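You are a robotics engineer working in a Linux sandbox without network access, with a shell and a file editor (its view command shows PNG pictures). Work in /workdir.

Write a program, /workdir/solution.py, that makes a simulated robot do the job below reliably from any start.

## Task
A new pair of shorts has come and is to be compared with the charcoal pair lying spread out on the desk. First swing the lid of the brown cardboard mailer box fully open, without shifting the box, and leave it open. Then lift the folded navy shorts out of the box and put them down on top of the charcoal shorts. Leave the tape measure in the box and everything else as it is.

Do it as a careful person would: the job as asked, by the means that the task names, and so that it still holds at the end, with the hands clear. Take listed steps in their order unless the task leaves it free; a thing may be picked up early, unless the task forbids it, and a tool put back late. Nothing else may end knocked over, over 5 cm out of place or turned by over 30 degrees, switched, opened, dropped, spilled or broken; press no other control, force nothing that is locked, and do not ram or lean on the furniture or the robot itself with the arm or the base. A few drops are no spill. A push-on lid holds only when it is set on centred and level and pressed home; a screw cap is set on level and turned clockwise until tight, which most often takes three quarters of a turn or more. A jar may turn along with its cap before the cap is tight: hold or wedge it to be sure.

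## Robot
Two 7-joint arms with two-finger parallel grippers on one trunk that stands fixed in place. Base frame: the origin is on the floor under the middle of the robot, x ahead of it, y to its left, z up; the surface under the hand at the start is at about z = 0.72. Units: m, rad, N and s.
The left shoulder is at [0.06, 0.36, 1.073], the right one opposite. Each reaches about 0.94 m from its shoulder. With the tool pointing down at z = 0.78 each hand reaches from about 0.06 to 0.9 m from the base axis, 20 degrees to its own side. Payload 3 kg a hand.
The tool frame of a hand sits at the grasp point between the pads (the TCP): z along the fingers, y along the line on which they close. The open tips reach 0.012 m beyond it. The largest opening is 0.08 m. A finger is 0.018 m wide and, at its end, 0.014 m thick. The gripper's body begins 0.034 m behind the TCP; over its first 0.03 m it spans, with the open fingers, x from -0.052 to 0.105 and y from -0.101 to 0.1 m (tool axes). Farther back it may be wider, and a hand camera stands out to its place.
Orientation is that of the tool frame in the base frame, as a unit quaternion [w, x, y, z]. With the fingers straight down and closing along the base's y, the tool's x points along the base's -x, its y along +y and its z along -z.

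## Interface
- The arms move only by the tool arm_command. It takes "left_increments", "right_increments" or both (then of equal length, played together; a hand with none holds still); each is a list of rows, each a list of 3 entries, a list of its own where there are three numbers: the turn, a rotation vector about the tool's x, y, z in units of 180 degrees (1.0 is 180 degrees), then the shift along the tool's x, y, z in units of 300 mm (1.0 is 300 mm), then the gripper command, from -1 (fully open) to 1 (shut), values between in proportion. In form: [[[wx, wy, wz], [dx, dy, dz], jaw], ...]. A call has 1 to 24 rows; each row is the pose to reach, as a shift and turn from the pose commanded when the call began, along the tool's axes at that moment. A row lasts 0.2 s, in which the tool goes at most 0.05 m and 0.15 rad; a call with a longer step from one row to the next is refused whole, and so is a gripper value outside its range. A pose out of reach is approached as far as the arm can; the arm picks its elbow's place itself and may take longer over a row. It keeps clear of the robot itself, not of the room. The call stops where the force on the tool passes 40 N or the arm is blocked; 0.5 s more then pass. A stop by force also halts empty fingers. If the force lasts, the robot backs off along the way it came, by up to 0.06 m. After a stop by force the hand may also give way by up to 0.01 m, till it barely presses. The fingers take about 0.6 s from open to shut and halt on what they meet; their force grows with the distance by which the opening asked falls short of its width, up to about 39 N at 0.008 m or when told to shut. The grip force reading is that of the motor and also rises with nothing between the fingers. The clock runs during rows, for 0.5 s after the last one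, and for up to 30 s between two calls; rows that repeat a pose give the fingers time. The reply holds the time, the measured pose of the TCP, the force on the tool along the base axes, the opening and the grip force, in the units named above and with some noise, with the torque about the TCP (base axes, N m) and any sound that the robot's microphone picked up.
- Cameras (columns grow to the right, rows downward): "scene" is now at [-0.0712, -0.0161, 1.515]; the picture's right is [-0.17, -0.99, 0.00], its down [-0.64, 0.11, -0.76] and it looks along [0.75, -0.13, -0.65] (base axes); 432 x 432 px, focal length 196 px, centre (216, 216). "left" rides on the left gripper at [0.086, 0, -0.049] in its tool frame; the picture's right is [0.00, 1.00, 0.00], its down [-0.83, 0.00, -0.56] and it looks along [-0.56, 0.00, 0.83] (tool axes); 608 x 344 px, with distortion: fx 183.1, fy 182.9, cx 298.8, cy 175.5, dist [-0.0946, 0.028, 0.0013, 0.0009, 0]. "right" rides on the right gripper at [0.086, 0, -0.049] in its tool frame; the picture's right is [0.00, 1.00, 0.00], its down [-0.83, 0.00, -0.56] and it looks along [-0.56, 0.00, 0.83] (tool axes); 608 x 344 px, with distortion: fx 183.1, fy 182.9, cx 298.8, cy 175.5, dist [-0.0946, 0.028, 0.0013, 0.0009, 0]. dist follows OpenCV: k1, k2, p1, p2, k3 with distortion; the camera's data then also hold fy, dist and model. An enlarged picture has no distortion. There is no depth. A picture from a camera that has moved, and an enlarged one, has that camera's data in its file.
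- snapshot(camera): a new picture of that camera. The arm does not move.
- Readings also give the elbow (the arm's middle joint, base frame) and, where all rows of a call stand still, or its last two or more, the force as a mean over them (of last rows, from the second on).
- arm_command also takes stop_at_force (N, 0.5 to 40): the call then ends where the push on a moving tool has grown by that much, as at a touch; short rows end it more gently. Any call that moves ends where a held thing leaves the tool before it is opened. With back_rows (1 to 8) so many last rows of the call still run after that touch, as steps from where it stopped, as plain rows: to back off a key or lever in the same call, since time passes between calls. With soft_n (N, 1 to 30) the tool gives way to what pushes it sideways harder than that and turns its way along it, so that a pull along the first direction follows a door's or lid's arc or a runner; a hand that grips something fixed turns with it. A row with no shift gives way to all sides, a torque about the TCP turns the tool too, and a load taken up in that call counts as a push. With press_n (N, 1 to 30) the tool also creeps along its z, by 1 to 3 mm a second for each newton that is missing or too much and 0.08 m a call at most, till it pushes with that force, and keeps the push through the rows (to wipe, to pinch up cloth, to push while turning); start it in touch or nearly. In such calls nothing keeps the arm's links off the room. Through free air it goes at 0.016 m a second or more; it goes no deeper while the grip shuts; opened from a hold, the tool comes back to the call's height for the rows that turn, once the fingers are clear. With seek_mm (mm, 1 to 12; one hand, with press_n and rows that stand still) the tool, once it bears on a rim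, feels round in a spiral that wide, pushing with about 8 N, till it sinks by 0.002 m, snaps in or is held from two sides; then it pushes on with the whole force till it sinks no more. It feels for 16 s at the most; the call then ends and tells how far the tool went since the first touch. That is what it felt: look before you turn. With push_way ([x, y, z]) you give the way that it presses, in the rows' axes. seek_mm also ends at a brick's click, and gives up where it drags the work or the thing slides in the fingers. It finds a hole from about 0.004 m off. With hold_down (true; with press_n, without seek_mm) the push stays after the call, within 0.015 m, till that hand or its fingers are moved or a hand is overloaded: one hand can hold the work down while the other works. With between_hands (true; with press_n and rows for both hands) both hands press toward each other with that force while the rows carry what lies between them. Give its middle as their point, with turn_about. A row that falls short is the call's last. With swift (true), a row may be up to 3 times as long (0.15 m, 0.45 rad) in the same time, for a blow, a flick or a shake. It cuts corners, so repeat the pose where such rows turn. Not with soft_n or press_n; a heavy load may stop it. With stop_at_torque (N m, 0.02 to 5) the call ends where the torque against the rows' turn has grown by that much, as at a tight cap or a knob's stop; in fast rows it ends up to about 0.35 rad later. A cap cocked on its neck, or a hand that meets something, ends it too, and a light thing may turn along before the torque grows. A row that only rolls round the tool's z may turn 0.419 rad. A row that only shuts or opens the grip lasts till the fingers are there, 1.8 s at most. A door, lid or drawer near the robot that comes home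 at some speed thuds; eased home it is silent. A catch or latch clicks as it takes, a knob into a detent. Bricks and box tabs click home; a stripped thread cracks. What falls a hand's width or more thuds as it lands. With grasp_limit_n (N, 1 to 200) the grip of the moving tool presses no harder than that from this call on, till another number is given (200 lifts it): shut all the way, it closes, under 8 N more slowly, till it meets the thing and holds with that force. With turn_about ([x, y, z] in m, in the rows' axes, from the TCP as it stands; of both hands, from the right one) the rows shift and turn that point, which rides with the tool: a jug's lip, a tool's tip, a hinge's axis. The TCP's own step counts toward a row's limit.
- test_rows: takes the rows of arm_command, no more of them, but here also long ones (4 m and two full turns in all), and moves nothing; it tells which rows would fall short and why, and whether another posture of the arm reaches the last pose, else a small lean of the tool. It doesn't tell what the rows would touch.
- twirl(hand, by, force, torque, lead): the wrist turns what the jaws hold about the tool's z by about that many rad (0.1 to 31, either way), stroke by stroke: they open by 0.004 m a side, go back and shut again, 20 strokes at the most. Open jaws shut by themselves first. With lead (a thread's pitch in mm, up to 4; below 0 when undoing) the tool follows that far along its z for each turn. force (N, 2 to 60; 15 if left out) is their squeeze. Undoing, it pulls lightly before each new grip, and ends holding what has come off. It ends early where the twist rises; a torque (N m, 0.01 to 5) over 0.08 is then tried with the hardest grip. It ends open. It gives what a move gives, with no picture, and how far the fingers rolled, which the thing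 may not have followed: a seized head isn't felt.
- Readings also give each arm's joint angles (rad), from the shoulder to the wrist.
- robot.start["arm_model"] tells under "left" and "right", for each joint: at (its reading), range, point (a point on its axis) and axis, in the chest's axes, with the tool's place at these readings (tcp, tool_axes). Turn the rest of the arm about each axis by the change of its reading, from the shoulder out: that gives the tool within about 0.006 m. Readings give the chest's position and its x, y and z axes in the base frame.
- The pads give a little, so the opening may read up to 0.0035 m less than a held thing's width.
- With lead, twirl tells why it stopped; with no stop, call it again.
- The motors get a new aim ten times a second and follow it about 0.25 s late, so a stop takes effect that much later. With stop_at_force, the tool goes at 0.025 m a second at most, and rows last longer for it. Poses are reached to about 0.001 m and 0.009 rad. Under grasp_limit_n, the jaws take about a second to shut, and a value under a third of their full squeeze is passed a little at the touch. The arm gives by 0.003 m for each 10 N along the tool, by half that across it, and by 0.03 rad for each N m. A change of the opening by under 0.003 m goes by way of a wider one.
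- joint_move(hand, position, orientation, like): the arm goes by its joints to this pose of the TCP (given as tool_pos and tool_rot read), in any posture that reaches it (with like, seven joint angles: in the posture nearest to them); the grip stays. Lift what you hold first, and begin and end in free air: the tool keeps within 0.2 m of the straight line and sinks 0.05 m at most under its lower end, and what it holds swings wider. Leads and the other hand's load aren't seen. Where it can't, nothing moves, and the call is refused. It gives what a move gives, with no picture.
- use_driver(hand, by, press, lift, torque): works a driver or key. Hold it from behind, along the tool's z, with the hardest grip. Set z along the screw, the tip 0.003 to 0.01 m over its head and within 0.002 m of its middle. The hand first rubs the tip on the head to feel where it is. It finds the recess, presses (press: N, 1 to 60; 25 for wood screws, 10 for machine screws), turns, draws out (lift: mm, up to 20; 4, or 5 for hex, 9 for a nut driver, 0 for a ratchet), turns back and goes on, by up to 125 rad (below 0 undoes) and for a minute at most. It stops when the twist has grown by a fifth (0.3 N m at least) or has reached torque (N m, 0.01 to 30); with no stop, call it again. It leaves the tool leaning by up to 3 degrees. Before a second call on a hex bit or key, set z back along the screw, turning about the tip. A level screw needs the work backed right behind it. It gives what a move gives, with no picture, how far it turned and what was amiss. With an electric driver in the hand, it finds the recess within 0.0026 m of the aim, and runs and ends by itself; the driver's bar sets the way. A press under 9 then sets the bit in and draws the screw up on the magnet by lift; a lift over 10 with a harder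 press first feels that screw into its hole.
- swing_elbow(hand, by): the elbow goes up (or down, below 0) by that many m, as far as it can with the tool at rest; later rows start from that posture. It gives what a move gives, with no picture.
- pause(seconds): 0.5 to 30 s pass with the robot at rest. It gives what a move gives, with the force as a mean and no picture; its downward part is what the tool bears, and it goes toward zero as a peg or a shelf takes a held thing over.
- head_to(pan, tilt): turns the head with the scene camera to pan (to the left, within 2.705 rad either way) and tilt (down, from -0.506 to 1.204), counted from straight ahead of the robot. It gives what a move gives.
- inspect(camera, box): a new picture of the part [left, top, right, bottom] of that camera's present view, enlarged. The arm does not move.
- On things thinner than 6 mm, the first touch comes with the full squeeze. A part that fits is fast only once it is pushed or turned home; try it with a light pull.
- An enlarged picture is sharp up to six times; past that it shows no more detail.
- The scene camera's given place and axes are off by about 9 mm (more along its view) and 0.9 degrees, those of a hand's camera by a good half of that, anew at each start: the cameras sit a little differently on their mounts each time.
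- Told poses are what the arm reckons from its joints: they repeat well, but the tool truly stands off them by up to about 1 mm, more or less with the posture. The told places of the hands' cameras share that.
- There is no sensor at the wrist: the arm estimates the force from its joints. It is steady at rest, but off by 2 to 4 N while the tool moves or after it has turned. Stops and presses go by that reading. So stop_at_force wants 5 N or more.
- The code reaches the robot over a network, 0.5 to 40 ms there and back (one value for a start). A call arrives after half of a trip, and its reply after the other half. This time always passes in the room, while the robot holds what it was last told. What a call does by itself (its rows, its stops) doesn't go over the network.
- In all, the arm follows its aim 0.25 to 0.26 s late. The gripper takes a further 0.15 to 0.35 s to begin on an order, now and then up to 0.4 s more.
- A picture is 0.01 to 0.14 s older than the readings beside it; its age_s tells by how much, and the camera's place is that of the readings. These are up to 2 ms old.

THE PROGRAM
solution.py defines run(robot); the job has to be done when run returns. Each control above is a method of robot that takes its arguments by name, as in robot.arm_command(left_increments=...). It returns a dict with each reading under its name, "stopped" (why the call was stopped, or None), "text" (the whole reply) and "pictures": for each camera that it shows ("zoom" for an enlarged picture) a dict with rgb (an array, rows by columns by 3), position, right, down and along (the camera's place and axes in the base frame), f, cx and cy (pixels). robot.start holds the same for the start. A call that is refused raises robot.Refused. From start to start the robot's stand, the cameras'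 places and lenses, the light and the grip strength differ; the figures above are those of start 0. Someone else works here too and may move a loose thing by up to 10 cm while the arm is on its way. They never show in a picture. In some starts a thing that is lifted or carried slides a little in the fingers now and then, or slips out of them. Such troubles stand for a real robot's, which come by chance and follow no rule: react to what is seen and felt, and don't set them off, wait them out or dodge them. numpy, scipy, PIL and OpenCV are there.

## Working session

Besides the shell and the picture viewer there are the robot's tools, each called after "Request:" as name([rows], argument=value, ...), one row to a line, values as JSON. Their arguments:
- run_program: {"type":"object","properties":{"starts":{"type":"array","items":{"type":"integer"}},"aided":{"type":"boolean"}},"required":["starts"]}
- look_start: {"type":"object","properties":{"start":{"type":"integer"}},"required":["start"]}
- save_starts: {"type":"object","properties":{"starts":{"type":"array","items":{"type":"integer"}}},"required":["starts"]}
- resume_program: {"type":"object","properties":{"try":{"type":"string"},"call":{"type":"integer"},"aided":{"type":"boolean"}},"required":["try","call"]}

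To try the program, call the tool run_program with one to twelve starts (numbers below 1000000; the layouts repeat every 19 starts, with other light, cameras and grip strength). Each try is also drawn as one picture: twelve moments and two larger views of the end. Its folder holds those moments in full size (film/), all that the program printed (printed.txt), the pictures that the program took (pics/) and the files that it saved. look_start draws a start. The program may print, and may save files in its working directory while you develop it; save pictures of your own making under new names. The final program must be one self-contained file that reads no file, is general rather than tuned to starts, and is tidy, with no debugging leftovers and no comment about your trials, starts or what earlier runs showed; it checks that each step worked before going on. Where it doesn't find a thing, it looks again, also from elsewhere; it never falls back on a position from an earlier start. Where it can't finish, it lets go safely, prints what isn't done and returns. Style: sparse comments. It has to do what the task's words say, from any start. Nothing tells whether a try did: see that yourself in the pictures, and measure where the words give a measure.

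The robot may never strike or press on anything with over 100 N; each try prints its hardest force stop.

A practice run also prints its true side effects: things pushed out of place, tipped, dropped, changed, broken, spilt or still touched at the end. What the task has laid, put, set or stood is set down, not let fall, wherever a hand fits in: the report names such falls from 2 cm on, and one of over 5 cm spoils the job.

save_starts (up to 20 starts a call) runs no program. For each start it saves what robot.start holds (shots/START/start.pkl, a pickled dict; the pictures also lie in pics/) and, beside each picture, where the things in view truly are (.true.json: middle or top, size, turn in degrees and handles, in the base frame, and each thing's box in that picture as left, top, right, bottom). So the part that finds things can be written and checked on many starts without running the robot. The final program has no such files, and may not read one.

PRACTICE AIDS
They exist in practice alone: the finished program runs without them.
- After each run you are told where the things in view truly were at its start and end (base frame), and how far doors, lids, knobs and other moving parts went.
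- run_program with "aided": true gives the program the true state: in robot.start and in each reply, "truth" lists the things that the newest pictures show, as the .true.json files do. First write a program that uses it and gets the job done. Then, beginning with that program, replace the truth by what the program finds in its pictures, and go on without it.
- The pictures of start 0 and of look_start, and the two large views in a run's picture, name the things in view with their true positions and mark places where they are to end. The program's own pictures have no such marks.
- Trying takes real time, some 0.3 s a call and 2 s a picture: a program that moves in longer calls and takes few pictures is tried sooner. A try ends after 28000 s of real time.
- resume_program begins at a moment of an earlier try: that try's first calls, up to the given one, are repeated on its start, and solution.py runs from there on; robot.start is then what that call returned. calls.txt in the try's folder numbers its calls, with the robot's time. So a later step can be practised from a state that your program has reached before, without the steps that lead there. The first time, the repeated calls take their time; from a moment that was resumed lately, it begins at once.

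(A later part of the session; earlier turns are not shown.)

View /workdir/pics/m.png

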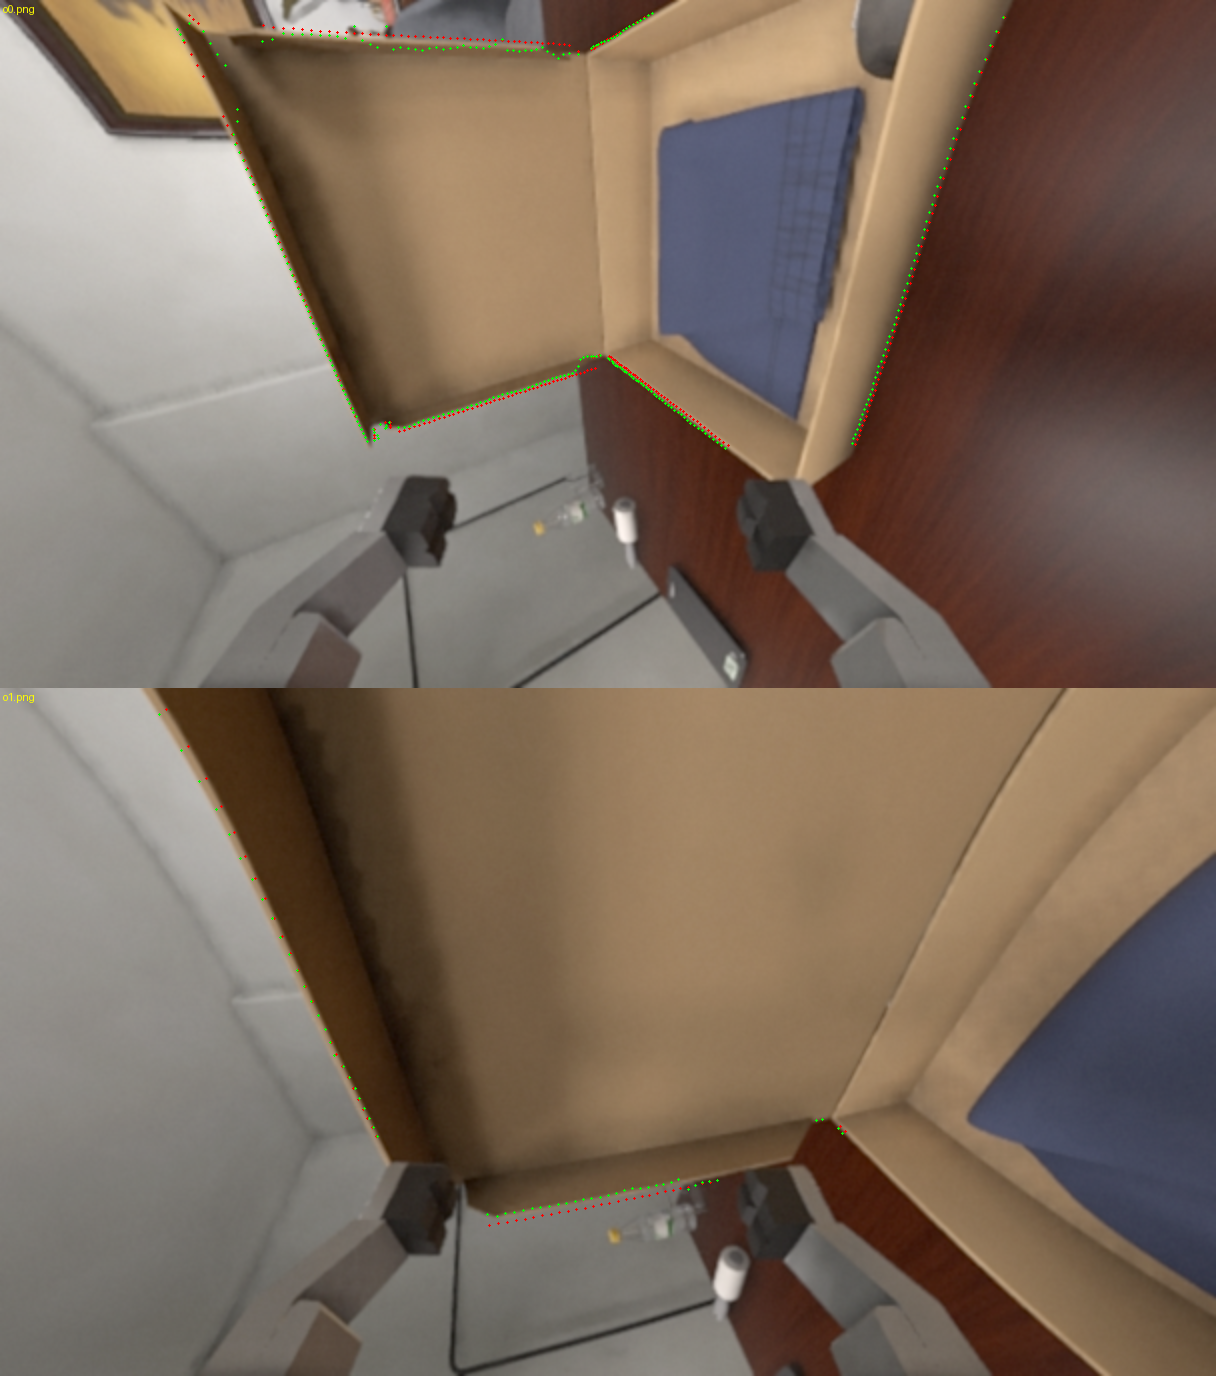

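```bash
cd /workdir && cat dev/main.py
```

```text
"""Opens the mailer box with the left hand, then lays the navy shorts on the charcoal pair with the right."""
import cv2
import numpy as np
from scipy.optimize import least_squares
from scipy.spatial.transform import Rotation

DESK = 0.72
UP = np.array([0.0, 0.0, 1.0])

# The mailer in its own frame: origin under the middle of the hinge, x from its front to its back.
DEPTH, HALF, RIM, CARD = 0.34, 0.20, 0.815, 0.003
LEDGE, FLAP = 0.0045, 0.05
FULLY_OPEN = np.radians(112)
BODY = np.array([[-DEPTH, -HALF, DESK], [0, HALF, RIM]])
LID_PARTS = np.array([
    [[-DEPTH - LEDGE, -HALF - 0.0005, RIM], [0.0015, HALF + 0.0005, RIM + CARD]],
    [[-DEPTH - LEDGE, -HALF, RIM - FLAP], [-DEPTH - LEDGE + CARD, HALF, RIM]],
    [[-0.32, -0.195, RIM - 0.04], [-0.03, -0.192, RIM]],
    [[-0.32, 0.192, RIM - 0.04], [-0.03, 0.195, RIM]],
])

OPEN, SHUT = -1.0, 1.0
TIP, HALF_GAP = 0.012, 0.04
SHOULDER = {'left': np.array([0.06, 0.36, 1.073]), 'right': np.array([0.06, -0.36, 1.073])}
LEFT_REST, RIGHT_REST = np.array([0.45, 0.33, 1.18]), np.array([0.47, -0.55, 1.2])
LEFT_FLIP = np.array([0.41, 0.05, 1.04])
WRIST_STRAIGHT = [0.25, -0.25, 0.18, 1.62, 0.05, 1.77, 0.43]
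WRIST_FLIPPED = [0.6, 0.2, 0.2, 2.5, -2.1, 0.9, -1.9]

CELL = 0.005
MAP_X, MAP_Y = np.meshgrid(np.arange(0.25, 1.15, CELL), np.arange(-1.15, 0.75, CELL), indexing='ij')


class Trouble(Exception):
    pass


class Slipped(Trouble):
    pass


def turn(axis, angle):
    return Rotation.from_euler(axis, angle).as_matrix()


def aim(pitch=0.0, yaw=0.0, roll=0.0):
    """Tool axes, in degrees from straight down: pitched ahead, swung to the left, rolled."""
    pitch, yaw, roll = np.radians([pitch, yaw, roll])
    return turn('z', yaw) @ turn('y', np.pi - pitch) @ turn('z', roll)


def heading(degrees):
    return turn('z', np.radians(degrees))[:, 0]


def at_height(point, z):
    return np.array([point[0], point[1], z])


# ---------------------------------------------------------------- pictures

class View:
    """A picture with its camera; fix is the camera's turn and shift on its mount."""

    def __init__(self, pic, fix=np.zeros(6)):
        self.rgb = pic['rgb']
        self.on_hand = 'dist' in pic
        told = np.column_stack([pic['right'], pic['down'], pic['along']])
        self.origin = pic['position'] + told @ fix[3:]
        self.axes = told @ Rotation.from_rotvec(fix[:3]).as_matrix()
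        self.focal = np.array([pic['f'], pic.get('fy', pic['f'])], float)
        self.centre = np.array([pic['cx'], pic['cy']]) - 0.5
        self.dist = np.array(pic.get('dist', np.zeros(5)), float)

    def project(self, points):
        c = (np.atleast_2d(points) - self.origin) @ self.axes
        x, y = (c[:, :2] / np.maximum(c[:, 2:], 1e-4)).T
        k1, k2, p1, p2, k3 = self.dist
        r2 = x * x + y * y
        gain = 1 + r2 * (k1 + r2 * (k2 + r2 * k3))
        u = x * gain + 2 * p1 * x * y + p2 * (r2 + 2 * x * x)
        v = y * gain + p1 * (r2 + 2 * y * y) + 2 * p2 * x * y
        return np.column_stack([u, v]) * self.focal + self.centre

    def rays(self, pixels):
        flat = ((pixels - self.centre) / self.focal).reshape(-1, 1, 2)
        xy = cv2.undistortPointsIter(flat, np.eye(3), self.dist, None, None, (cv2.TERM_CRITERIA_COUNT, 20, 0))
        return np.column_stack([xy.reshape(-1, 2), np.ones(len(xy))]) @ self.axes.T

    def on_plane(self, pixels, z):
        rays = self.rays(pixels)
        return self.origin + rays * ((z - self.origin[2]) / np.minimum(rays[:, 2:], -1e-6))

    def shows(self, pixels, margin=0):
        """Which pixels are in the picture and not behind the open fingers."""
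        size = np.array(self.rgb.shape[1::-1])
        inside = np.all((pixels >= margin) & (pixels <= size - 1 - margin), axis=1)
        x, y = ((pixels - self.centre) / self.focal).T
        fingers = (y > 0.27) & (np.abs(x) > 0.33) & (np.abs(x) < 0.4 + 1.3 * y)
        return inside & ~(fingers & self.on_hand)

    def top_down(self, z, box=None):
        """The picture laid on the level z as a map, and which of its cells are in view."""
        points = np.column_stack([MAP_X.ravel(), MAP_Y.ravel(), np.full(MAP_X.size, z)])
        pixels = self.project(points)
        known = self.shows(pixels)
        if box is not None:
            known &= ~box.covers(self.origin, points - self.origin)
        return sample(cv2.blur(self.rgb, (3, 3)), pixels.reshape(*MAP_X.shape, 2)), known.reshape(MAP_X.shape)


def sample(image, pixels):
    u, v = np.moveaxis(np.clip(pixels, -1e4, 1e4).astype(np.float32), -1, 0)
    return cv2.remap(image.astype(np.float32), u, v, cv2.INTER_LINEAR, borderMode=cv2.BORDER_REPLICATE)


def tints(rgb):
    """Brightness, red over green and green over blue."""
    r, g, b = np.moveaxis(np.asarray(rgb, np.float32) + 2, -1, 0)
    return g, np.log(r / g), np.log(g / b)


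def is_card(rgb):
    level, red, yellow = tints(rgb)
    return (level > 22) & (red > 0.05) & (red < 0.5) & (yellow > 0.2) & (yellow < 0.95) & (yellow > 0.85 * red)


def is_navy(rgb):
    level, red, yellow = tints(rgb)
    return (level > 5) & (level < 140) & (yellow < -0.2) & (red > -0.45) & (red < 0.1) & (red + yellow < -0.27)


def is_charcoal(rgb):
    level, red, yellow = tints(rgb)
    return (level > 10) & (level < 110) & (np.abs(red) < 0.17) & (np.abs(yellow) < 0.18)


def is_desk(rgb):
    level, red, yellow = tints(rgb)
    return (level < 80) & (red > 0.35) & (red > 1.2 * yellow)


def disc(size):
    return cv2.getStructuringElement(cv2.MORPH_ELLIPSE, (size, size))


def opened(mask, size):
    return cv2.morphologyEx(mask.astype(np.uint8), cv2.MORPH_OPEN, disc(size)) > 0


def closed(mask, size):
    return cv2.morphologyEx(mask.astype(np.uint8), cv2.MORPH_CLOSE, disc(size)) > 0


def grown(mask, size):
    return cv2.dilate(mask.astype(np.uint8), disc(size)) > 0


def patches(mask):
    """The few largest connected patches, in order of size."""
    _, labels, stats, _ = cv2.connectedComponentsWithStats(mask.astype(np.uint8), connectivity=4)
    return [labels == k for k in 1 + np.argsort(-stats[1:, cv2.CC_STAT_AREA])[:6]]


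def pixels_of(mask):
    return np.argwhere(mask)[:, ::-1].astype(float)


def points_of(mask):
    return np.column_stack([MAP_X[mask], MAP_Y[mask], np.zeros(mask.sum())])


def area(mask):
    return mask.sum() * CELL ** 2


def core(mask, power=1):
    """The middle of a patch of the map, weighted toward its broad part."""
    depth = cv2.distanceTransform(mask.astype(np.uint8), cv2.DIST_L2, 5)[mask].astype(float)
    return np.average(points_of(mask), axis=0, weights=depth ** power)


# ---------------------------------------------------------------- the box

class Box:
    def __init__(self, x, y, yaw=0.0, lid=0.0, z=0.0):
        self.state = np.array([x, y, yaw, lid, z], float)
        self.yaw, self.lid = yaw, lid
        self.axes = turn('z', yaw)
        self.origin = np.array([x, y, z])
        self.lid_axes = self.axes @ turn('y', lid)
        self.lid_origin = self.origin + RIM * (UP - self.lid_axes[:, 2])

    def with_lid(self, angle):
        return Box(*self.state[:3], angle, self.state[4])

    def point(self, x, y, z):
        return self.origin + self.axes @ [x, y, z]

    def lid_point(self, x, y, z):
        return self.lid_origin + self.lid_axes @ [x, y, z]

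    def local(self, points):
        return (points - self.origin) @ self.axes

    def holds(self, points):
        x, y, _ = self.local(points).T
        return (x > -DEPTH) & (x < 0) & (np.abs(y) < HALF)

    def shift_from(self, other):
        return max(np.linalg.norm((self.point(x, 0, 0) - other.point(x, 0, 0))[:2]) for x in (0, -DEPTH))

    def covers(self, origin, rays):
        hit = np.zeros(len(rays), bool)
        parts = [(BODY, self.axes, self.origin)] + [(span, self.lid_axes, self.lid_origin) for span in LID_PARTS]
        for span, axes, shift in parts:
            with np.errstate(divide='ignore', invalid='ignore'):
                t = (span - (origin - shift) @ axes)[:, :, None] / (axes.T @ rays.T)
            hit |= np.maximum(t.min(0).max(0), 0) < t.max(0).min(0)
        return hit

    def place(self, points, on_lid):
        return np.where(on_lid[:, None], points @ self.lid_axes.T + self.lid_origin, points @ self.axes.T + self.origin)


def edge_samples():
    points, ways, on_lid = [], [], []
    for k, span in enumerate([BODY, *LID_PARTS]):
        for axis in range(3):
            a, b = [i for i in range(3) if i != axis]
            for s in np.arange(span[0, axis] + 0.01, span[1, axis] - 0.009, 0.006):
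                for p in span[:, a]:
                    for q in span[:, b]:
                        point = np.empty(3)
                        point[[axis, a, b]] = s, p, q
                        points.append(point)
                        ways.append(np.eye(3)[axis])
                        on_lid.append(k > 0)
    return np.array(points), np.array(ways), np.array(on_lid)


EDGE_POINTS, EDGE_WAYS, EDGE_ON_LID = edge_samples()


class Outline:
    """Points of the box's expected outline, paired with the card edges seen within reach pixels of them."""

    def __init__(self, view, box, reach):
        self.index, self.expected = np.zeros(0, int), 1
        pixel = view.project(box.place(EDGE_POINTS, EDGE_ON_LID))
        index = np.flatnonzero(view.shows(pixel, 6))
        if len(index) == 0:
            return
        pixel = pixel[index]
        way = view.project(box.place(EDGE_POINTS + 1e-3 * EDGE_WAYS, EDGE_ON_LID)[index]) - pixel
        normal = way[:, ::-1] * [1, -1] / (np.linalg.norm(way, axis=1, keepdims=True) + 1e-9)
        ahead, behind = (box.covers(view.origin, view.rays(pixel + s * normal)) for s in (0.05, -0.05))
        normal[ahead] *= -1
        index, pixel, normal = (a[ahead != behind] for a in (index, pixel, normal))
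        if len(index) == 0:
            return

        steps = np.arange(-reach - 4, reach + 4.1, 0.5)
        across = pixel[:, None] + steps[:, None] * normal[:, None]
        line = sample(view.rgb, across)
        leaves_card = is_card((line[:, :-16] + line[:, 2:-14]) / 2) & ~is_card((line[:, 14:-2] + line[:, 16:]) / 2)
        strength = np.linalg.norm(line[:, 6:-10] - line[:, 10:-6], axis=2) * leaves_card
        best = strength.argmax(1)

        # The edge lies where a sharp step would hold as much light as the blurred one.
        light = sample((view.rgb / 255.0) ** 2.2, across)[np.arange(len(index))[:, None], best[:, None] + np.arange(17)]
        outer = light[:, -3:].mean(1)
        contrast = light[:, :3].mean(1) - outer
        filled = np.einsum('nkc,nc->n', light[:, 2:-2] - outer[:, None], contrast) / (np.sum(contrast ** 2, 1) + 1e-12)
        seen = pixel + (steps[best + 2] - 0.25 + 0.5 * filled)[:, None] * normal
        keep = (strength.max(1) > 10) & view.shows(seen, 4)
        self.index, self.seen, self.normal, self.expected = index[keep], seen[keep], normal[keep], len(index)

    def miss(self, view, box):
        pixel = view.project(box.place(EDGE_POINTS[self.index], EDGE_ON_LID[self.index]))
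        return np.sum((pixel - self.seen) * self.normal, 1)


def climb(score, start, steps):
    best, top = start, score(start)
    for size in 0.5 ** np.arange(5):
        moves = [sign * size * row for row in np.diag(steps) if row.any() for sign in (1, -1)]
        while True:
            values = [score(best + move) for move in moves]
            if max(values) <= top:
                break
            best, top = best + moves[int(np.argmax(values))], max(values)
    return best


def rough_box(view, guess=None, lid_free=False):
    """Fits the box to the card-coloured pixels; gives it and how much of it shows card."""
    smooth = cv2.blur(view.rgb, (3, 3))
    card = opened(is_card(smooth), 3)
    if guess is None:
        middles = [np.median(view.on_plane(pixels_of(patch), RIM), axis=0) for patch in patches(card)]
        middles = [m for m in middles if 0.3 < m[0] < 1.0 and abs(m[1]) < 0.8]
        if not middles:
            return None, 0.0
        guess = Box(middles[0][0] + DEPTH / 2, middles[0][1])
    grid = np.mgrid[0:card.shape[1]:5, 0:card.shape[0]:5].reshape(2, -1).T
    grid = grid[view.shows(grid)]
    rays, (u, v) = view.rays(grid), grid.T
    boxlike = card[v, u] | is_navy(smooth[v, u])
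    worth = np.where(card[v, u], 1.0, np.where(boxlike | (smooth[v, u].min(1) > 110), -0.2, -1.0))

    def score(state):
        return worth[Box(*state).covers(view.origin, rays)].sum() if 0 <= state[3] <= 2.1 else -np.inf

    angles = np.linspace(0, FULLY_OPEN, 9) if lid_free else [max(guess.lid, 0)]
    start = max((guess.with_lid(angle).state for angle in angles), key=score)
    box = Box(*climb(score, start, [0.03, 0.03, 0.08, 0.12 * lid_free, 0]))
    covered = box.covers(view.origin, rays)
    return box, boxlike[covered].mean() if covered.sum() > 40 else 0.0


def soften(residual, scale):
    return np.sign(residual) * scale * np.sqrt(np.log1p((residual / scale) ** 2))


class Tracker:
    """Follows the box through one hand camera's pictures and learns from them how that camera sits."""

    FIX_SPREAD = np.array([0.008, 0.008, 0.008, 0.005, 0.005, 0.007])
    DRIFT_SPREAD = np.array([0.0006, 0.0006, 0.002, np.inf, 0.0006])
    CALIBRATION_PICTURES = 5

    def __init__(self):
        self.fix, self.bloom = np.zeros(6), 0.0
        self.pics, self.states, self.outlines = [], [], []

    def view(self, pic):
        return View(pic, self.fix)

    def fit(self, pic, guess, lid_free=False, least=0.45):
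        """The box as this picture shows it, or None if its outline isn't there."""
        learn = len(self.pics) < self.CALIBRATION_PICTURES and guess.lid == 0 and not lid_free
        fix, bloom, box, states = self.fix, self.bloom, guess, self.states
        for reach in (10, 4, 2):
            outline = Outline(View(pic, fix), box, reach)
            if len(outline.index) < 30:
                return None
            if learn:
                fix, bloom, states = self.adjust(pic, outline, box, reach / 4)
                box = Box(*states[-1])
            else:
                box = self.settle(View(pic, fix), outline, box, guess, lid_free, reach / 4)
        self.quality = np.sum(np.abs(outline.miss(View(pic, fix), box) + bloom) < 1.5) / outline.expected
        if self.quality < least:
            return None
        if learn:
            self.fix, self.bloom, self.states = fix, bloom, states
            self.pics.append(pic)
            self.outlines.append(outline)
        return box

    def settle(self, view, outline, box, guess, lid_free, scale):
        spread = np.array([0.02, 0.02, 0.05, 1.0 if lid_free else 1e-5, 1e-5])

        def residuals(state):
            return np.r_[soften(outline.miss(view, Box(*state)) + self.bloom, scale), (state - guess.state) / spread]

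        return Box(*least_squares(residuals, box.state, x_scale=spread, max_nfev=20).x)

    def adjust(self, pic, outline, box, scale):
        before = np.array(self.states + [box.state])
< truncated lines 373-547 >
...          wrist = out - 0.207 * leaned[:, 2]
            along = wrist @ leaned[:, 2]
            if np.hypot(along, np.linalg.norm(np.cross(wrist, leaned[:, 2])) - 0.088) < 0.695:
                break
        return pos, leaned


# ---------------------------------------------------------------- the job

class Job:
    def __init__(self, robot):
        self.robot = robot
        self.left, self.right = Hand(robot, 'left'), Hand(robot, 'right')
        self.tracker = Tracker()
        self.box = self.charcoal = None
        self.todo = ['open the lid', 'lay the navy shorts on the charcoal pair', 'check the box at the end']

    def do(self):
        self.right.look_from(RIGHT_REST, aim())
        self.find_box()
        for step in (self.open_lid, self.move_shorts, self.check_box):
            step()
            self.todo.pop(0)

    def let_go(self):
        right, left = self.right, self.left
        if right.holding:
            over_box = self.box.holds(right.pos[None])[0]
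            right.move((at_height(right.pos, RIM + 0.03 if over_box else DESK + 0.07), right.axes), stop_at_force=10)
        right.grip(OPEN)
        right.shift(max(1.0 - right.pos[2], 0) * UP)
        left.shift(-0.06 * left.axes[:, 2], step=0.02)
        left.grip(OPEN)

    # The box

    def see_box(self, lid_free=False):
        """Updates the box from a left-hand picture, wherever near its last place it now is; gives that view."""
        pic = self.left.picture()
        guess, _ = rough_box(self.tracker.view(pic), self.box, lid_free)
        if guess.lid < 0.1:
            guess, lid_free = guess.with_lid(0), False
        box = self.tracker.fit(pic, guess, lid_free)
        print('DBG see', None if box is None else '%.4f %.4f %.3f lid %.0f' % (*box.state[:3], np.degrees(box.lid)), round(self.tracker.quality, 2))
        self.box = box or self.box
        return self.tracker.view(pic) if box else None

    def box_stayed(self, least=0.45):
        box = self.tracker.fit(self.left.picture(), self.box, least=least)
        print('DBG stay', None if box is None else '%.4f %.4f %.3f' % (*box.state[:3],), round(self.tracker.quality, 2))
        if box is None or box.shift_from(self.box) > 0.008:
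            return False
        self.box = box
        return True

    def look_down_on_box(self, x, y, z, yaw=0):
        for rise in (0, 0.1):
            self.left.look_from(self.box.point(x, y, z + rise), self.box.axes @ aim(0, yaw))
            view = self.see_box()
            if view:
                return view
        return None

    def find_box(self):
        pictures = list(self.robot.start['pictures'].values())
        for y in (0.1, 0.35, -0.1, None):
            self.box, share = max((rough_box(View(pic)) for pic in pictures), key=lambda found: found[1])
            if share > 0.6 and self.look_down_on_box(-0.27, 0.02, 1.10) and self.look_down_on_box(-0.19, 0.13, 1.12, -90):
                return
            if y is not None:
                self.left.look_from(np.array([0.48, y, 1.28]), aim())
                pictures = [self.left.picture(), self.robot.snapshot(camera='scene')['pictures']['scene']]
        raise Trouble('the box was not found')

    def face_box(self):
        for back, z in ((0.06, 1.04), (0.09, 1.14)):
            pos = self.box.point(-DEPTH - back, 0, z)
            pos[0] = max(pos[0], 0.36)
            self.left.go((pos, self.box.axes @ aim(60, -8, -90)), slack=0.1)
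            if self.see_box(lid_free=True):
                return
        raise Trouble('the box is not seen clearly')

    def open_lid(self):
        # Only with the wrist flipped can the fingers reach under the flap and follow it up.
        self.left.swing(LEFT_FLIP, aim(60, 0, -90), WRIST_FLIPPED)
        hooks = pushes = 0
        for _ in range(10):
            self.face_box()
            if self.box.lid > FULLY_OPEN - np.radians(2 + 1.5 * pushes):
                self.left.go((LEFT_FLIP, aim(60, 0, -90)), slack=0.05)
                self.left.swing(LEFT_REST, aim(), WRIST_STRAIGHT)
                return
            if self.box.lid > np.radians(55):
                pushes += self.push_lid()
            elif hooks < 4:
                hooks += self.hook_lid(0.002 * hooks)
        raise Trouble("the lid didn't come open")

    def hook_lid(self, further):
        """Slips the lower fingertip under the front flap and carries the lid upright; False if the box had moved."""
        def finger_at(point, pitch, depth=0.0):
            axes = self.box.axes @ aim(pitch, 0, -90)
            return point - (TIP - depth) * axes[:, 2] - HALF_GAP * axes[:, 1], axes

        def before_wall(gap, z):
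            return finger_at(self.box.point(-DEPTH - gap, 0.02, z), 60)

        def under_flap(angle, depth):
            edge = self.box.with_lid(np.radians(angle)).lid_point(-DEPTH - 0.0035, 0.02, RIM - 0.047)
            return finger_at(edge, 60 + angle / 15, depth)

        left, low, touch = self.left, RIM - FLAP - 0.008, 0.001 - further
        left.go(before_wall(0.06, 0.85), slack=0.03)
        if not self.box_stayed():
            return False
        if not (left.move(before_wall(0.045, low), stop_at_force=20) and self.box_stayed(least=0.3)):
            left.shift(0.1 * UP)
            return False
        if (left.move(before_wall(0.012, low), step=0.012)
                and left.move(before_wall(touch, low), step=0.003)
                and left.move(before_wall(touch, 0.79), step=0.006)
                and left.move(before_wall(touch, 0.83), under_flap(14, 0.010), step=0.01)):
            left.move(*[under_flap(angle, 0.014) for angle in range(20, 91, 5)], step=0.02)
        left.shift(self.box.axes @ [-0.05, 0, -0.01 if left.pos[2] > 1 else 0], step=0.02)
        return True

    def push_lid(self):
        """Eases the lid to its stop with the shut fingers; False if the box had moved."""
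        def on_lid(angle, gap=0.0):
            axes = self.box.axes @ aim(np.degrees(angle) - 16, 0, -90)
            spot = self.box.with_lid(angle).lid_point(-0.24, 0.04, RIM - gap)
            return spot - TIP * axes[:, 2] - 0.0115 * axes[:, 1], axes

        left, start = self.left, min(self.box.lid, FULLY_OPEN - 0.05)
        left.go(on_lid(start, 0.13), slack=0.03)
        if not self.box_stayed(least=0.3):
            return False
        left.grip(SHUT)
        arc = [on_lid(angle) for angle in np.linspace(start, FULLY_OPEN - 0.04, 6)]
        if left.move(on_lid(start, 0.02), step=0.025) and left.move(*arc, step=0.01):
            left.move(on_lid(FULLY_OPEN), step=0.003)
        left.shift(-0.1 * left.axes[:, 2])
        left.jaw = OPEN
        return True

    def check_box(self):
        self.left.look_from(self.box.point(-0.40, 0.05, 1.12), self.box.axes @ aim(20))
        if self.see_box(lid_free=True) and self.box.lid < FULLY_OPEN - np.radians(7):
            self.open_lid()
        view = self.look_down_on_box(-0.27, 0, 1.04)
        self.left.look_from(LEFT_REST, aim())
        if not (view and tape_in_box(view, self.box)):
            raise Trouble('the tape measure is not seen in the box')

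    # The shorts

    def find_charcoal(self):
        spots = [np.array([0.5, y, z]) for y, z in ((-0.55, 1.2), (-0.4, 1.28), (-0.7, 1.25))]
        for _ in range(6):
            patch = find_charcoal(View(self.right.picture()), self.box)
            if patch is None and not spots:
                break
            spot = spots.pop(0) if patch is None else at_height(core(patch) - [0.25, 0, 0], 1.2)
            if patch is not None and np.linalg.norm(spot - self.right.pos) < 0.12:
                return patch
            self.right.look_from(spot, aim())
        raise Trouble('the charcoal shorts were not found')

    def find_navy(self):
        """Looks with the right hand, over the charcoal shorts first; brings their place up to date too."""
        for spot in (core(self.charcoal), self.box.point(-0.1, -0.3, 0), self.box.point(-0.1, -0.05, 0)):
            self.right.look_from(at_height(spot - [0.22, 0, 0], 1.18), aim())
            view = View(self.right.picture())
            self.charcoal = follow_charcoal(view, self.box, self.charcoal)
            navy = find_navy(view)
            if navy is not None:
                return navy
        raise Trouble('the navy shorts were not found')

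    def move_shorts(self):
        self.charcoal = self.find_charcoal()
        navy, corner_tries = None, 0
        for _ in range(7):
            set_down = False
            try:
                if corner_tries < 2 and (navy is None or self.box.holds(points_of(navy)).mean() > 0.9):
                    corner_tries += self.pinch_corner()
                else:
                    self.pinch_anywhere(navy)
                if self.right.jaw == SHUT:
                    self.lay_down(self.lift())
                    set_down = True
            except Slipped:
                print('DBG slipped', self.right.pos)
                self.right.grip(OPEN)
            self.right.shift(max(1.0 - self.right.pos[2], 0) * UP)
            self.left.look_from(LEFT_REST, aim())
            navy = self.find_navy()
            print('DBG navy', core(navy).round(3), round(area(navy), 3), round(self.charcoal[navy].mean(), 2), core(self.charcoal).round(3))
            if set_down and self.charcoal[navy].mean() > 0.7 and np.linalg.norm(core(navy) - core(self.charcoal)) < 0.12:
                return
        raise Trouble("the navy shorts didn't stay in the fingers or on the charcoal pair")

    def watch_box(self):
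        self.left.look_from(self.box.point(-0.33, 0.36, 1.06), self.box.axes @ aim(20, -62))

    def pinch_corner(self):
        """Pinches all plies at the far right corner, one finger outside the edge; False if something had moved."""
        self.right.look_from(at_height(core(self.charcoal) - [0.25, 0, 0], 1.2), aim())
        view = self.look_down_on_box(-0.27, 0, 1.02)
        navy = find_navy(view) if view else None
        self.watch_box()
        if navy is None:
            return True
        corner = far_right_corner(navy, self.box)
        x, y = np.clip(corner - [0.022, 0.004], [0.125 - DEPTH, 0.074 - HALF], [-0.065, HALF - 0.16])

        def outer_finger_at(z):
            axes = self.box.axes @ turn('x', np.radians(8)) @ aim()
            return self.right.reaching(self.box.point(x, y, z) + HALF_GAP * axes[:, 1] - TIP * axes[:, 2], axes)

        pos, axes = outer_finger_at(0.87)
        self.right.go((at_height(pos - [0.1, 0.1, 0], 1.0), axes), (pos, axes))
        navy = find_navy(View(self.right.picture()))
        print('DBG corner', corner.round(3), None if navy is None else far_right_corner(navy, self.box).round(3))
        if navy is None or np.linalg.norm(far_right_corner(navy, self.box) - corner) > 0.03 or not self.box_stayed():
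            return False
        self.right.move(outer_finger_at(DESK + 0.055), step=0.02, stop_at_force=15)
        self.right.move(outer_finger_at(DESK + 0.009), step=0.004, stop_at_force=8)
        self.right.grip(SHUT)
        print('DBG pinch', self.right.pos, self.right.reply['right_finger_gap'])
        return True

    def pinch_anywhere(self, navy):
        """Picks the shorts up by their top plies, however they have come to lie."""
        self.see_box_from_rest()
        self.right.look_from(at_height(core(navy) - [0.12, 0, 0], 1.12), aim())
        navy = find_navy(View(self.right.picture()))
        if navy is None:
            return
        spot, yaw, lowest = free_pinch(navy, self.box)
        over, down = (self.right.reaching(at_height(spot, z), aim(0, yaw)) for z in (0.89, lowest + TIP))
        self.right.go(over, slack=0.03)
        self.right.move(down, step=0.005, stop_at_force=7)
        self.right.grip(SHUT)
        print('DBG anywhere', spot.round(3), yaw, lowest, self.right.pos, self.right.reply['right_finger_gap'])

    def see_box_from_rest(self):
        self.watch_box()
        self.see_box()

    def carry(self, *poses, step=0.02):
        """Moves the held shorts; False if the hand was stopped or fell short."""
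        arrived = self.right.holding and self.right.move(*poses, step=step)
        if not self.right.holding:
            raise Slipped('the navy shorts slipped from the fingers')
        return arrived

    def carry_to(self, pos, axes):
        for _ in range(3):
            if self.carry(self.right.reaching(pos, axes)) or np.linalg.norm(self.right.pos - pos) < 0.05:
                return
        raise Trouble(f"the navy shorts couldn't be carried to {np.round(pos, 2)}")

    def hanging_length(self):
        view = self.tracker.view(self.left.picture())
        length = hanging_length(view, self.right.pos)
        print('DBG hang', length, self.right.reply['right_finger_gap'])
        return view, None if length is None else length + 0.03

    def lift(self):
        """Raises the shorts until they are seen to hang clear of the box; gives their length."""
        start = self.right.pos
        top = self.box.point(-0.18, 0, 0) if self.box.holds(start[None])[0] else start
        toward = at_height(top - start, 0)
        self.carry((start + 0.05 * toward + 0.047 * UP, self.right.axes),
                   self.right.reaching(start + 0.3 * toward + 0.147 * UP, self.right.axes))
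        for z in (1.21, 1.35, 1.47):
            self.carry_to(at_height(top, z), self.box.axes @ aim())
            length = self.hanging_length()[1]
            if length is not None and z - length > RIM + 0.015:
                break
        return length or 0.55

    def lay_down(self, length):
        """Trails the shorts down sideways, so that they settle flat with their middle on the charcoal pair's."""
        right, way, axes = self.right, heading(-95), aim(0, -50)
        self.carry_to(at_height(core(self.charcoal) - 0.22 * way, right.pos[2]), axes)
        self.left.look_from(self.box.point(-0.42, 0.05, 1.15), aim(15, -65))
        view, seen = self.hanging_length()
        length = max(length, seen or 0)
        self.charcoal = follow_charcoal(view, self.box, self.charcoal)
        goal = core(self.charcoal)
        start = at_height(goal - 0.24 * way, DESK + length + 0.01)
        end = at_height(goal + 0.31 * length * way, DESK + 0.052)
        self.carry_to(start, axes)
        try:
            self.carry(right.reaching((start + end) / 2 - 0.01 * UP, axes), right.reaching(end, axes), step=0.016)
            if right.pos[2] > end[2] + 0.03:
                self.carry_to(end, axes)
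        except Slipped:
            if right.pos[2] > end[2] + 0.05:
                raise
        right.grip(OPEN)
        right.shift(0.02 * way + 0.07 * UP, step=0.015)


def run(robot):
    job = Job(robot)
    try:
        job.do()
    except (Trouble, robot.Refused) as trouble:
        print(f"Not done: {'; '.join(job.todo)} ({trouble}).")
        try:
            job.let_go()
        except robot.Refused as refusal:
            print(f"The hands couldn't be cleared ({refusal}).")
```

```bash
cd /workdir && cat dev/io_.py dev/t7.py dev/mont.py; ls runs | tail -30; ls runs/018_start19 runs/018_start19/pics
```

```text
import json, glob, numpy as np, cv2
def load(path):
    j = json.load(open(path[:-4] + '.json'))
    pic = {k: (np.array(v, float) if isinstance(v, list) else v) for k, v in j.items()}
    pic['rgb'] = cv2.imread(path)[:, :, ::-1].copy()
    return pic
def pics(run, cam=''):
    return [load(p) for p in sorted(glob.glob(f'/workdir/runs/{run}/pics/*{cam}.png'))]
PIV = {0: (0.82, 0.05), 1: (0.77, 0.0), 2: (0.77, 0.05)}
def pivot(n):
    n %= 19
    return PIV[2 if n == 18 else n % 3]
import sys; sys.path.insert(0,'/workdir/dev')
from io_ import *; from main import *
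def calib(P,box):
    T=Tracker()
    for p in P[1:6]: box=T.fit(p,box,least=0.2) or box
    return T
def overlay(p,T,box,name,S=2):
    v=T.view(p); im=cv2.resize((255*(p['rgb']/255)**0.7).astype(np.uint8),None,fx=S,fy=S)
    o=Outline(v,box,10)
    for u in v.project(box.place(EDGE_POINTS[o.index],EDGE_ON_LID[o.index])): cv2.circle(im,tuple(((u+.5)*S).astype(int)),1,(255,0,0),-1)
    for u in o.seen: cv2.circle(im,tuple(((u+.5)*S).astype(int)),1,(0,255,0),-1)
    cv2.imwrite(name,im[:,:,::-1])
if __name__=='__main__':
    P=pics('018_start19','left'); T=calib(P,Box(*pivot(19)))
    box=Box(0.822,0.049,0,np.radians(91.3))
    overlay(P[6],T,box,'pics/o0.png'); overlay(P[7],T,box,'pics/o1.png')
import sys
from PIL import Image, ImageDraw
out=sys.argv[1]; cols=int(sys.argv[2]); W=int(sys.argv[3]); fs=sys.argv[4:]
ims=[Image.open(f).convert('RGB') for f in fs]
ims=[im.resize((W,int(im.size[1]*W/im.size[0])),Image.LANCZOS) for im in ims]
rows=[ims[i:i+cols] for i in range(0,len(ims),cols)]
H=sum(max(i.size[1] for i in r) for r in rows)
M=Image.new('RGB',(W*cols,H)); y=0; k=0
for r in rows:
    for j,im in enumerate(r):
        M.paste(im,(j*W,y)); ImageDraw.Draw(M).text((j*W+3,y+3),'/'.join(fs[k].split('/')[-3:]).replace('pics/',''),fill=(255,255,0)); k+=1
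    y+=max(i.size[1] for i in r)
M.save(out)
005_start0
006_start0
007_start0
008_start0
009_start0
010_start0
011_start0
012_start0
013_start0
014_start1
014_start2
014_start3
014_start4
014_start5
014_start6
014_start7
014_start8
015_start0
016_start0
017_start0
017_start1
017_start2
018_start19
018_start20
018_start21
018_start22
018_start23
018_start24
018_start25
018_start26
runs/018_start19:
calls.txt
film
film.png
pics
printed.txt
solution.py

runs/018_start19/pics:
000_left.json
000_left.png
000_right.json
000_right.png
000_scene.json
000_scene.png
004_left.json
004_left.png
006_left.json
006_left.png
010_left.json
010_left.png
012_left.json
012_left.png
015_left.json
015_left.png
027_left.json
027_left.png
029_left.json
029_left.png
031_left.json
031_left.png
034_left.json
034_left.png
036_left.json
036_left.png
038_left.json
038_left.png
041_left.json
041_left.png
043_left.json
043_left.png
045_left.json
045_left.png
048_left.json
048_left.png
050_left.json
050_left.png
052_left.json
052_left.png
055_left.json
055_left.png
057_left.json
057_left.png
059_left.json
059_left.png
062_left.json
062_left.png
064_left.json
064_left.png
066_left.json
066_left.png
```

```bash
cd /workdir && sed -n 368,552p dev/main.py
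```

```text
        return Box(*least_squares(residuals, box.state, x_scale=spread, max_nfev=20).x)

    def adjust(self, pic, outline, box, scale):
        before = np.array(self.states + [box.state])
        stayed = np.linalg.norm(np.diff(before[:, :2], axis=0), axis=1) < 0.025

        def residuals(x):
            fix, bloom, states = x[:6], x[6], x[7:].reshape(-1, 5)
            out = [fix / self.FIX_SPREAD, [bloom / 0.5], states[:, 3] / 1e-5, states[:, 4] / 0.002,
                   (states - before).ravel() / 0.1, soften(np.diff(states, axis=0)[stayed] / self.DRIFT_SPREAD, 3).ravel()]
            for p, o, state in zip(self.pics + [pic], self.outlines + [outline], states):
                out.append(soften(o.miss(View(p, fix), Box(*state)) + bloom, scale) / 1.5)
            return np.concatenate(out)

        scales = np.r_[self.FIX_SPREAD, 1, np.full(before.size, 0.005)]
        x = least_squares(residuals, np.r_[self.fix, self.bloom, before.ravel()], x_scale=scales, max_nfev=15).x
        return x[:6], x[6], list(x[7:].reshape(-1, 5) * [1, 1, 1, 0, 1])


# ---------------------------------------------------------------- the shorts

def desk_top(rgb, known):
    wood = [pixels_of(patch) for patch in patches(opened(is_desk(rgb) & known, 3)) if area(patch) > 0.008]
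    top = np.zeros(known.shape, np.uint8)
    if wood:
        cv2.fillConvexPoly(top, cv2.convexHull(np.vstack(wood).astype(np.int32)), 1)
    return top > 0


def find_charcoal(view, box):
    """The charcoal shorts as a patch of the map, with whatever navy cloth lies on them."""
    rgb, known = view.top_down(DESK + 0.005, box)
    cloth = closed((is_charcoal(rgb) | is_navy(rgb)) & known & desk_top(rgb, known), 3)
    for patch in patches(opened(cloth, 9)):
        if 0.08 < area(patch) < 0.4 and np.mean(is_desk(rgb)[grown(patch, 11) & ~patch]) > 0.3:
            return patch
    return None


def follow_charcoal(view, box, patch):
    """Shifts a known patch to where this picture shows it, partly hidden or not."""
    rgb, known = view.top_down(DESK + 0.005, box)
    evidence = (is_charcoal(rgb).astype(np.float32) - is_desk(rgb)) * known
    if np.mean(evidence[patch] != 0) < 0.25:
        return patch
    shape = (2.0 * patch - grown(patch, 17)).astype(np.float32)
    span = int(0.13 / CELL)
    match = cv2.matchTemplate(np.pad(evidence.astype(np.float32), span), shape, cv2.TM_CCORR)
    if match.max() < 1.05 * match[span, span]:
        return patch
    return np.roll(patch, np.array(np.unravel_index(match.argmax(), match.shape)) - span, axis=(0, 1))


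def find_navy(view):
    rgb, known = view.top_down(DESK + 0.025)
    found = patches(opened(closed(is_navy(rgb) & known, 5), 5))
    return found[0] if found and area(found[0]) > 0.012 else None


def far_right_corner(navy, box):
    x, y, _ = box.local(points_of(navy)).T
    far = np.percentile(x[y < y.min() + 0.08], 99)
    return np.array([far, np.percentile(y[x > far - 0.06], 1)])


def free_pinch(navy, box):
    """A spot well inside the cloth, with a tool yaw and a lowest fingertip height that keep the hand off the box."""
    depth = cv2.distanceTransform(navy.astype(np.uint8), cv2.DIST_L2, 5)[navy] * CELL
    spots = points_of(navy)[np.argsort(-depth)][:np.sum(depth > min(0.04, 0.8 * depth.max()))]
    body = np.array([[x, y, 0] for x in (-0.062, 0.025, 0.115) for y in (-0.11, 0, 0.11)])
    yaws = np.degrees(box.yaw) + np.array([0, -90, 90])
    for spot in spots[::5]:
        for yaw in yaws:
            corners = spot + body @ aim(0, yaw).T
            if not box.holds(corners).any():
                return spot, yaw, DESK + 0.012
            if box.holds(corners).all():
                return spot, yaw, DESK + 0.008
    x, y, _ = box.local(spots[0])
    across_side_wall = abs(abs(y) - HALF) < abs(abs(x + DEPTH / 2) - DEPTH / 2)
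    return spots[0], yaws[0 if across_side_wall else 1], RIM + 0.005


def tape_in_box(view, box):
    rgb, known = view.top_down(DESK + 0.04)
    x, y, _ = box.local(points_of(known)).T
    inside = np.zeros_like(known)
    inside[known] = (np.abs(x + DEPTH / 2) < DEPTH / 2 - 0.005) & (np.abs(y) < HALF - 0.005)
    return area(opened(inside & ~is_card(rgb) & ~is_navy(rgb) & ~is_desk(rgb), 5)) > 0.0008


def hanging_length(view, grip):
    """How far navy cloth is seen to hang under the grip, or None."""
    pixels = pixels_of(opened(is_navy(cv2.blur(view.rgb, (3, 3))), 3))
    if len(pixels) == 0:
        return None
    rays, toward = view.rays(pixels), (grip - view.origin)[:2]
    along = rays[:, :2] @ toward / np.sum(rays[:, :2] ** 2, 1)
    offset = view.origin + rays * along[:, None] - grip
    drop = np.sort(-offset[(along > 0) & (np.hypot(*offset[:, :2].T) < 0.16) & (offset[:, 2] < 0), 2])
    if len(drop) < 100:
        return None
    return np.split(drop, 1 + np.flatnonzero(np.diff(drop) > 0.025))[0][-1]


# ---------------------------------------------------------------- the hands

class Hand:
    def __init__(self, robot, side):
        self.robot, self.side = robot, side
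        self.reply, self.jaw = robot.start, OPEN

    @property
    def pos(self):
        return np.array(self.reply[self.side + '_tool_pos'])

    @property
    def axes(self):
        return Rotation.from_quat(np.roll(self.reply[self.side + '_tool_rot'], -1)).as_matrix()

    @property
    def holding(self):
        return self.jaw == SHUT and self.reply[self.side + '_finger_gap'] > 0.001

    def picture(self):
        return self.robot.snapshot(camera=self.side)['pictures'][self.side]

    def send(self, poses, **options):
        pos, axes = self.pos, self.axes
        rows = [[(Rotation.from_matrix(axes.T @ r).as_rotvec() / np.pi).tolist(),
                 ((p - pos) @ axes / 0.3).tolist(), self.jaw] for p, r in poses]
        self.reply = self.robot.arm_command(**{self.side + '_increments': rows}, **options)
        if self.reply['stopped']: print('DBG stop', self.side, self.reply['stopped'][:110], self.pos, self.reply[self.side + '_finger_gap'])

    def move(self, *poses, step=0.04, **options):
        """Goes through (position, axes) poses in straight lines; False if it was stopped or fell short."""
        pos, axes, path = self.pos, self.axes, []
        for goal, goal_axes in poses:
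            swing = Rotation.from_matrix(axes.T @ goal_axes).as_rotvec()
            count = int(max(np.linalg.norm(goal - pos) / step, np.linalg.norm(swing) / min(0.12, 4 * step))) + 1
            path += [(pos + (goal - pos) * s, axes @ Rotation.from_rotvec(swing * s).as_matrix())
                     for s in np.arange(1, count + 1) / count]
            pos, axes = goal, goal_axes
        path.append(path[-1])
        for first in range(0, len(path), 24):
            part = path[first:first + 24]
            self.send(part, **options)
            twist = Rotation.from_matrix(self.axes.T @ part[-1][1]).magnitude()
            if self.reply['stopped'] or np.linalg.norm(self.pos - part[-1][0]) > 0.009 or twist > 0.028:
                if not self.reply['stopped']: print('DBG short', self.side, self.pos, part[-1][0].round(3), round(twist, 3), self.reply['text'][-100:])
                return False
        return True

    def go(self, *poses, slack=0.012, **options):
        if not self.move(*poses, **options):
            if self.reply['stopped'] or np.linalg.norm(self.pos - poses[-1][0]) > slack:
                raise Trouble(f"the {self.side} hand didn't get to {np.round(poses[-1][0], 2)}")

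    def look_from(self, pos, axes):
        self.go(self.reaching(pos, axes), slack=0.15)

    def shift(self, by, **options):
        return self.move((self.pos + by, self.axes), **options)

    def swing(self, pos, axes, posture):
        quat = np.roll(Rotation.from_matrix(axes).as_quat(), 1)
        self.reply = self.robot.joint_move(hand=self.side, position=pos.tolist(), orientation=quat.tolist(), like=posture)

    def grip(self, jaw, **options):
        self.jaw = jaw
        self.send([(self.pos, self.axes)] * 6, **options)

    def reaching(self, pos, axes):
        """The pose, with the fingers leaned outward as far as is needed to reach it."""
        out = pos - SHOULDER[self.side]
        pivot = np.cross(out, UP) / np.linalg.norm(out[:2])
        for lean in np.radians(np.arange(0, 71, 2)):
            leaned = Rotation.from_rotvec(lean * pivot).as_matrix() @ axes
            wrist = out - 0.207 * leaned[:, 2]
            along = wrist @ leaned[:, 2]
            if np.hypot(along, np.linalg.norm(np.cross(wrist, leaned[:, 2])) - 0.088) < 0.695:
                break
        return pos, leaned
```

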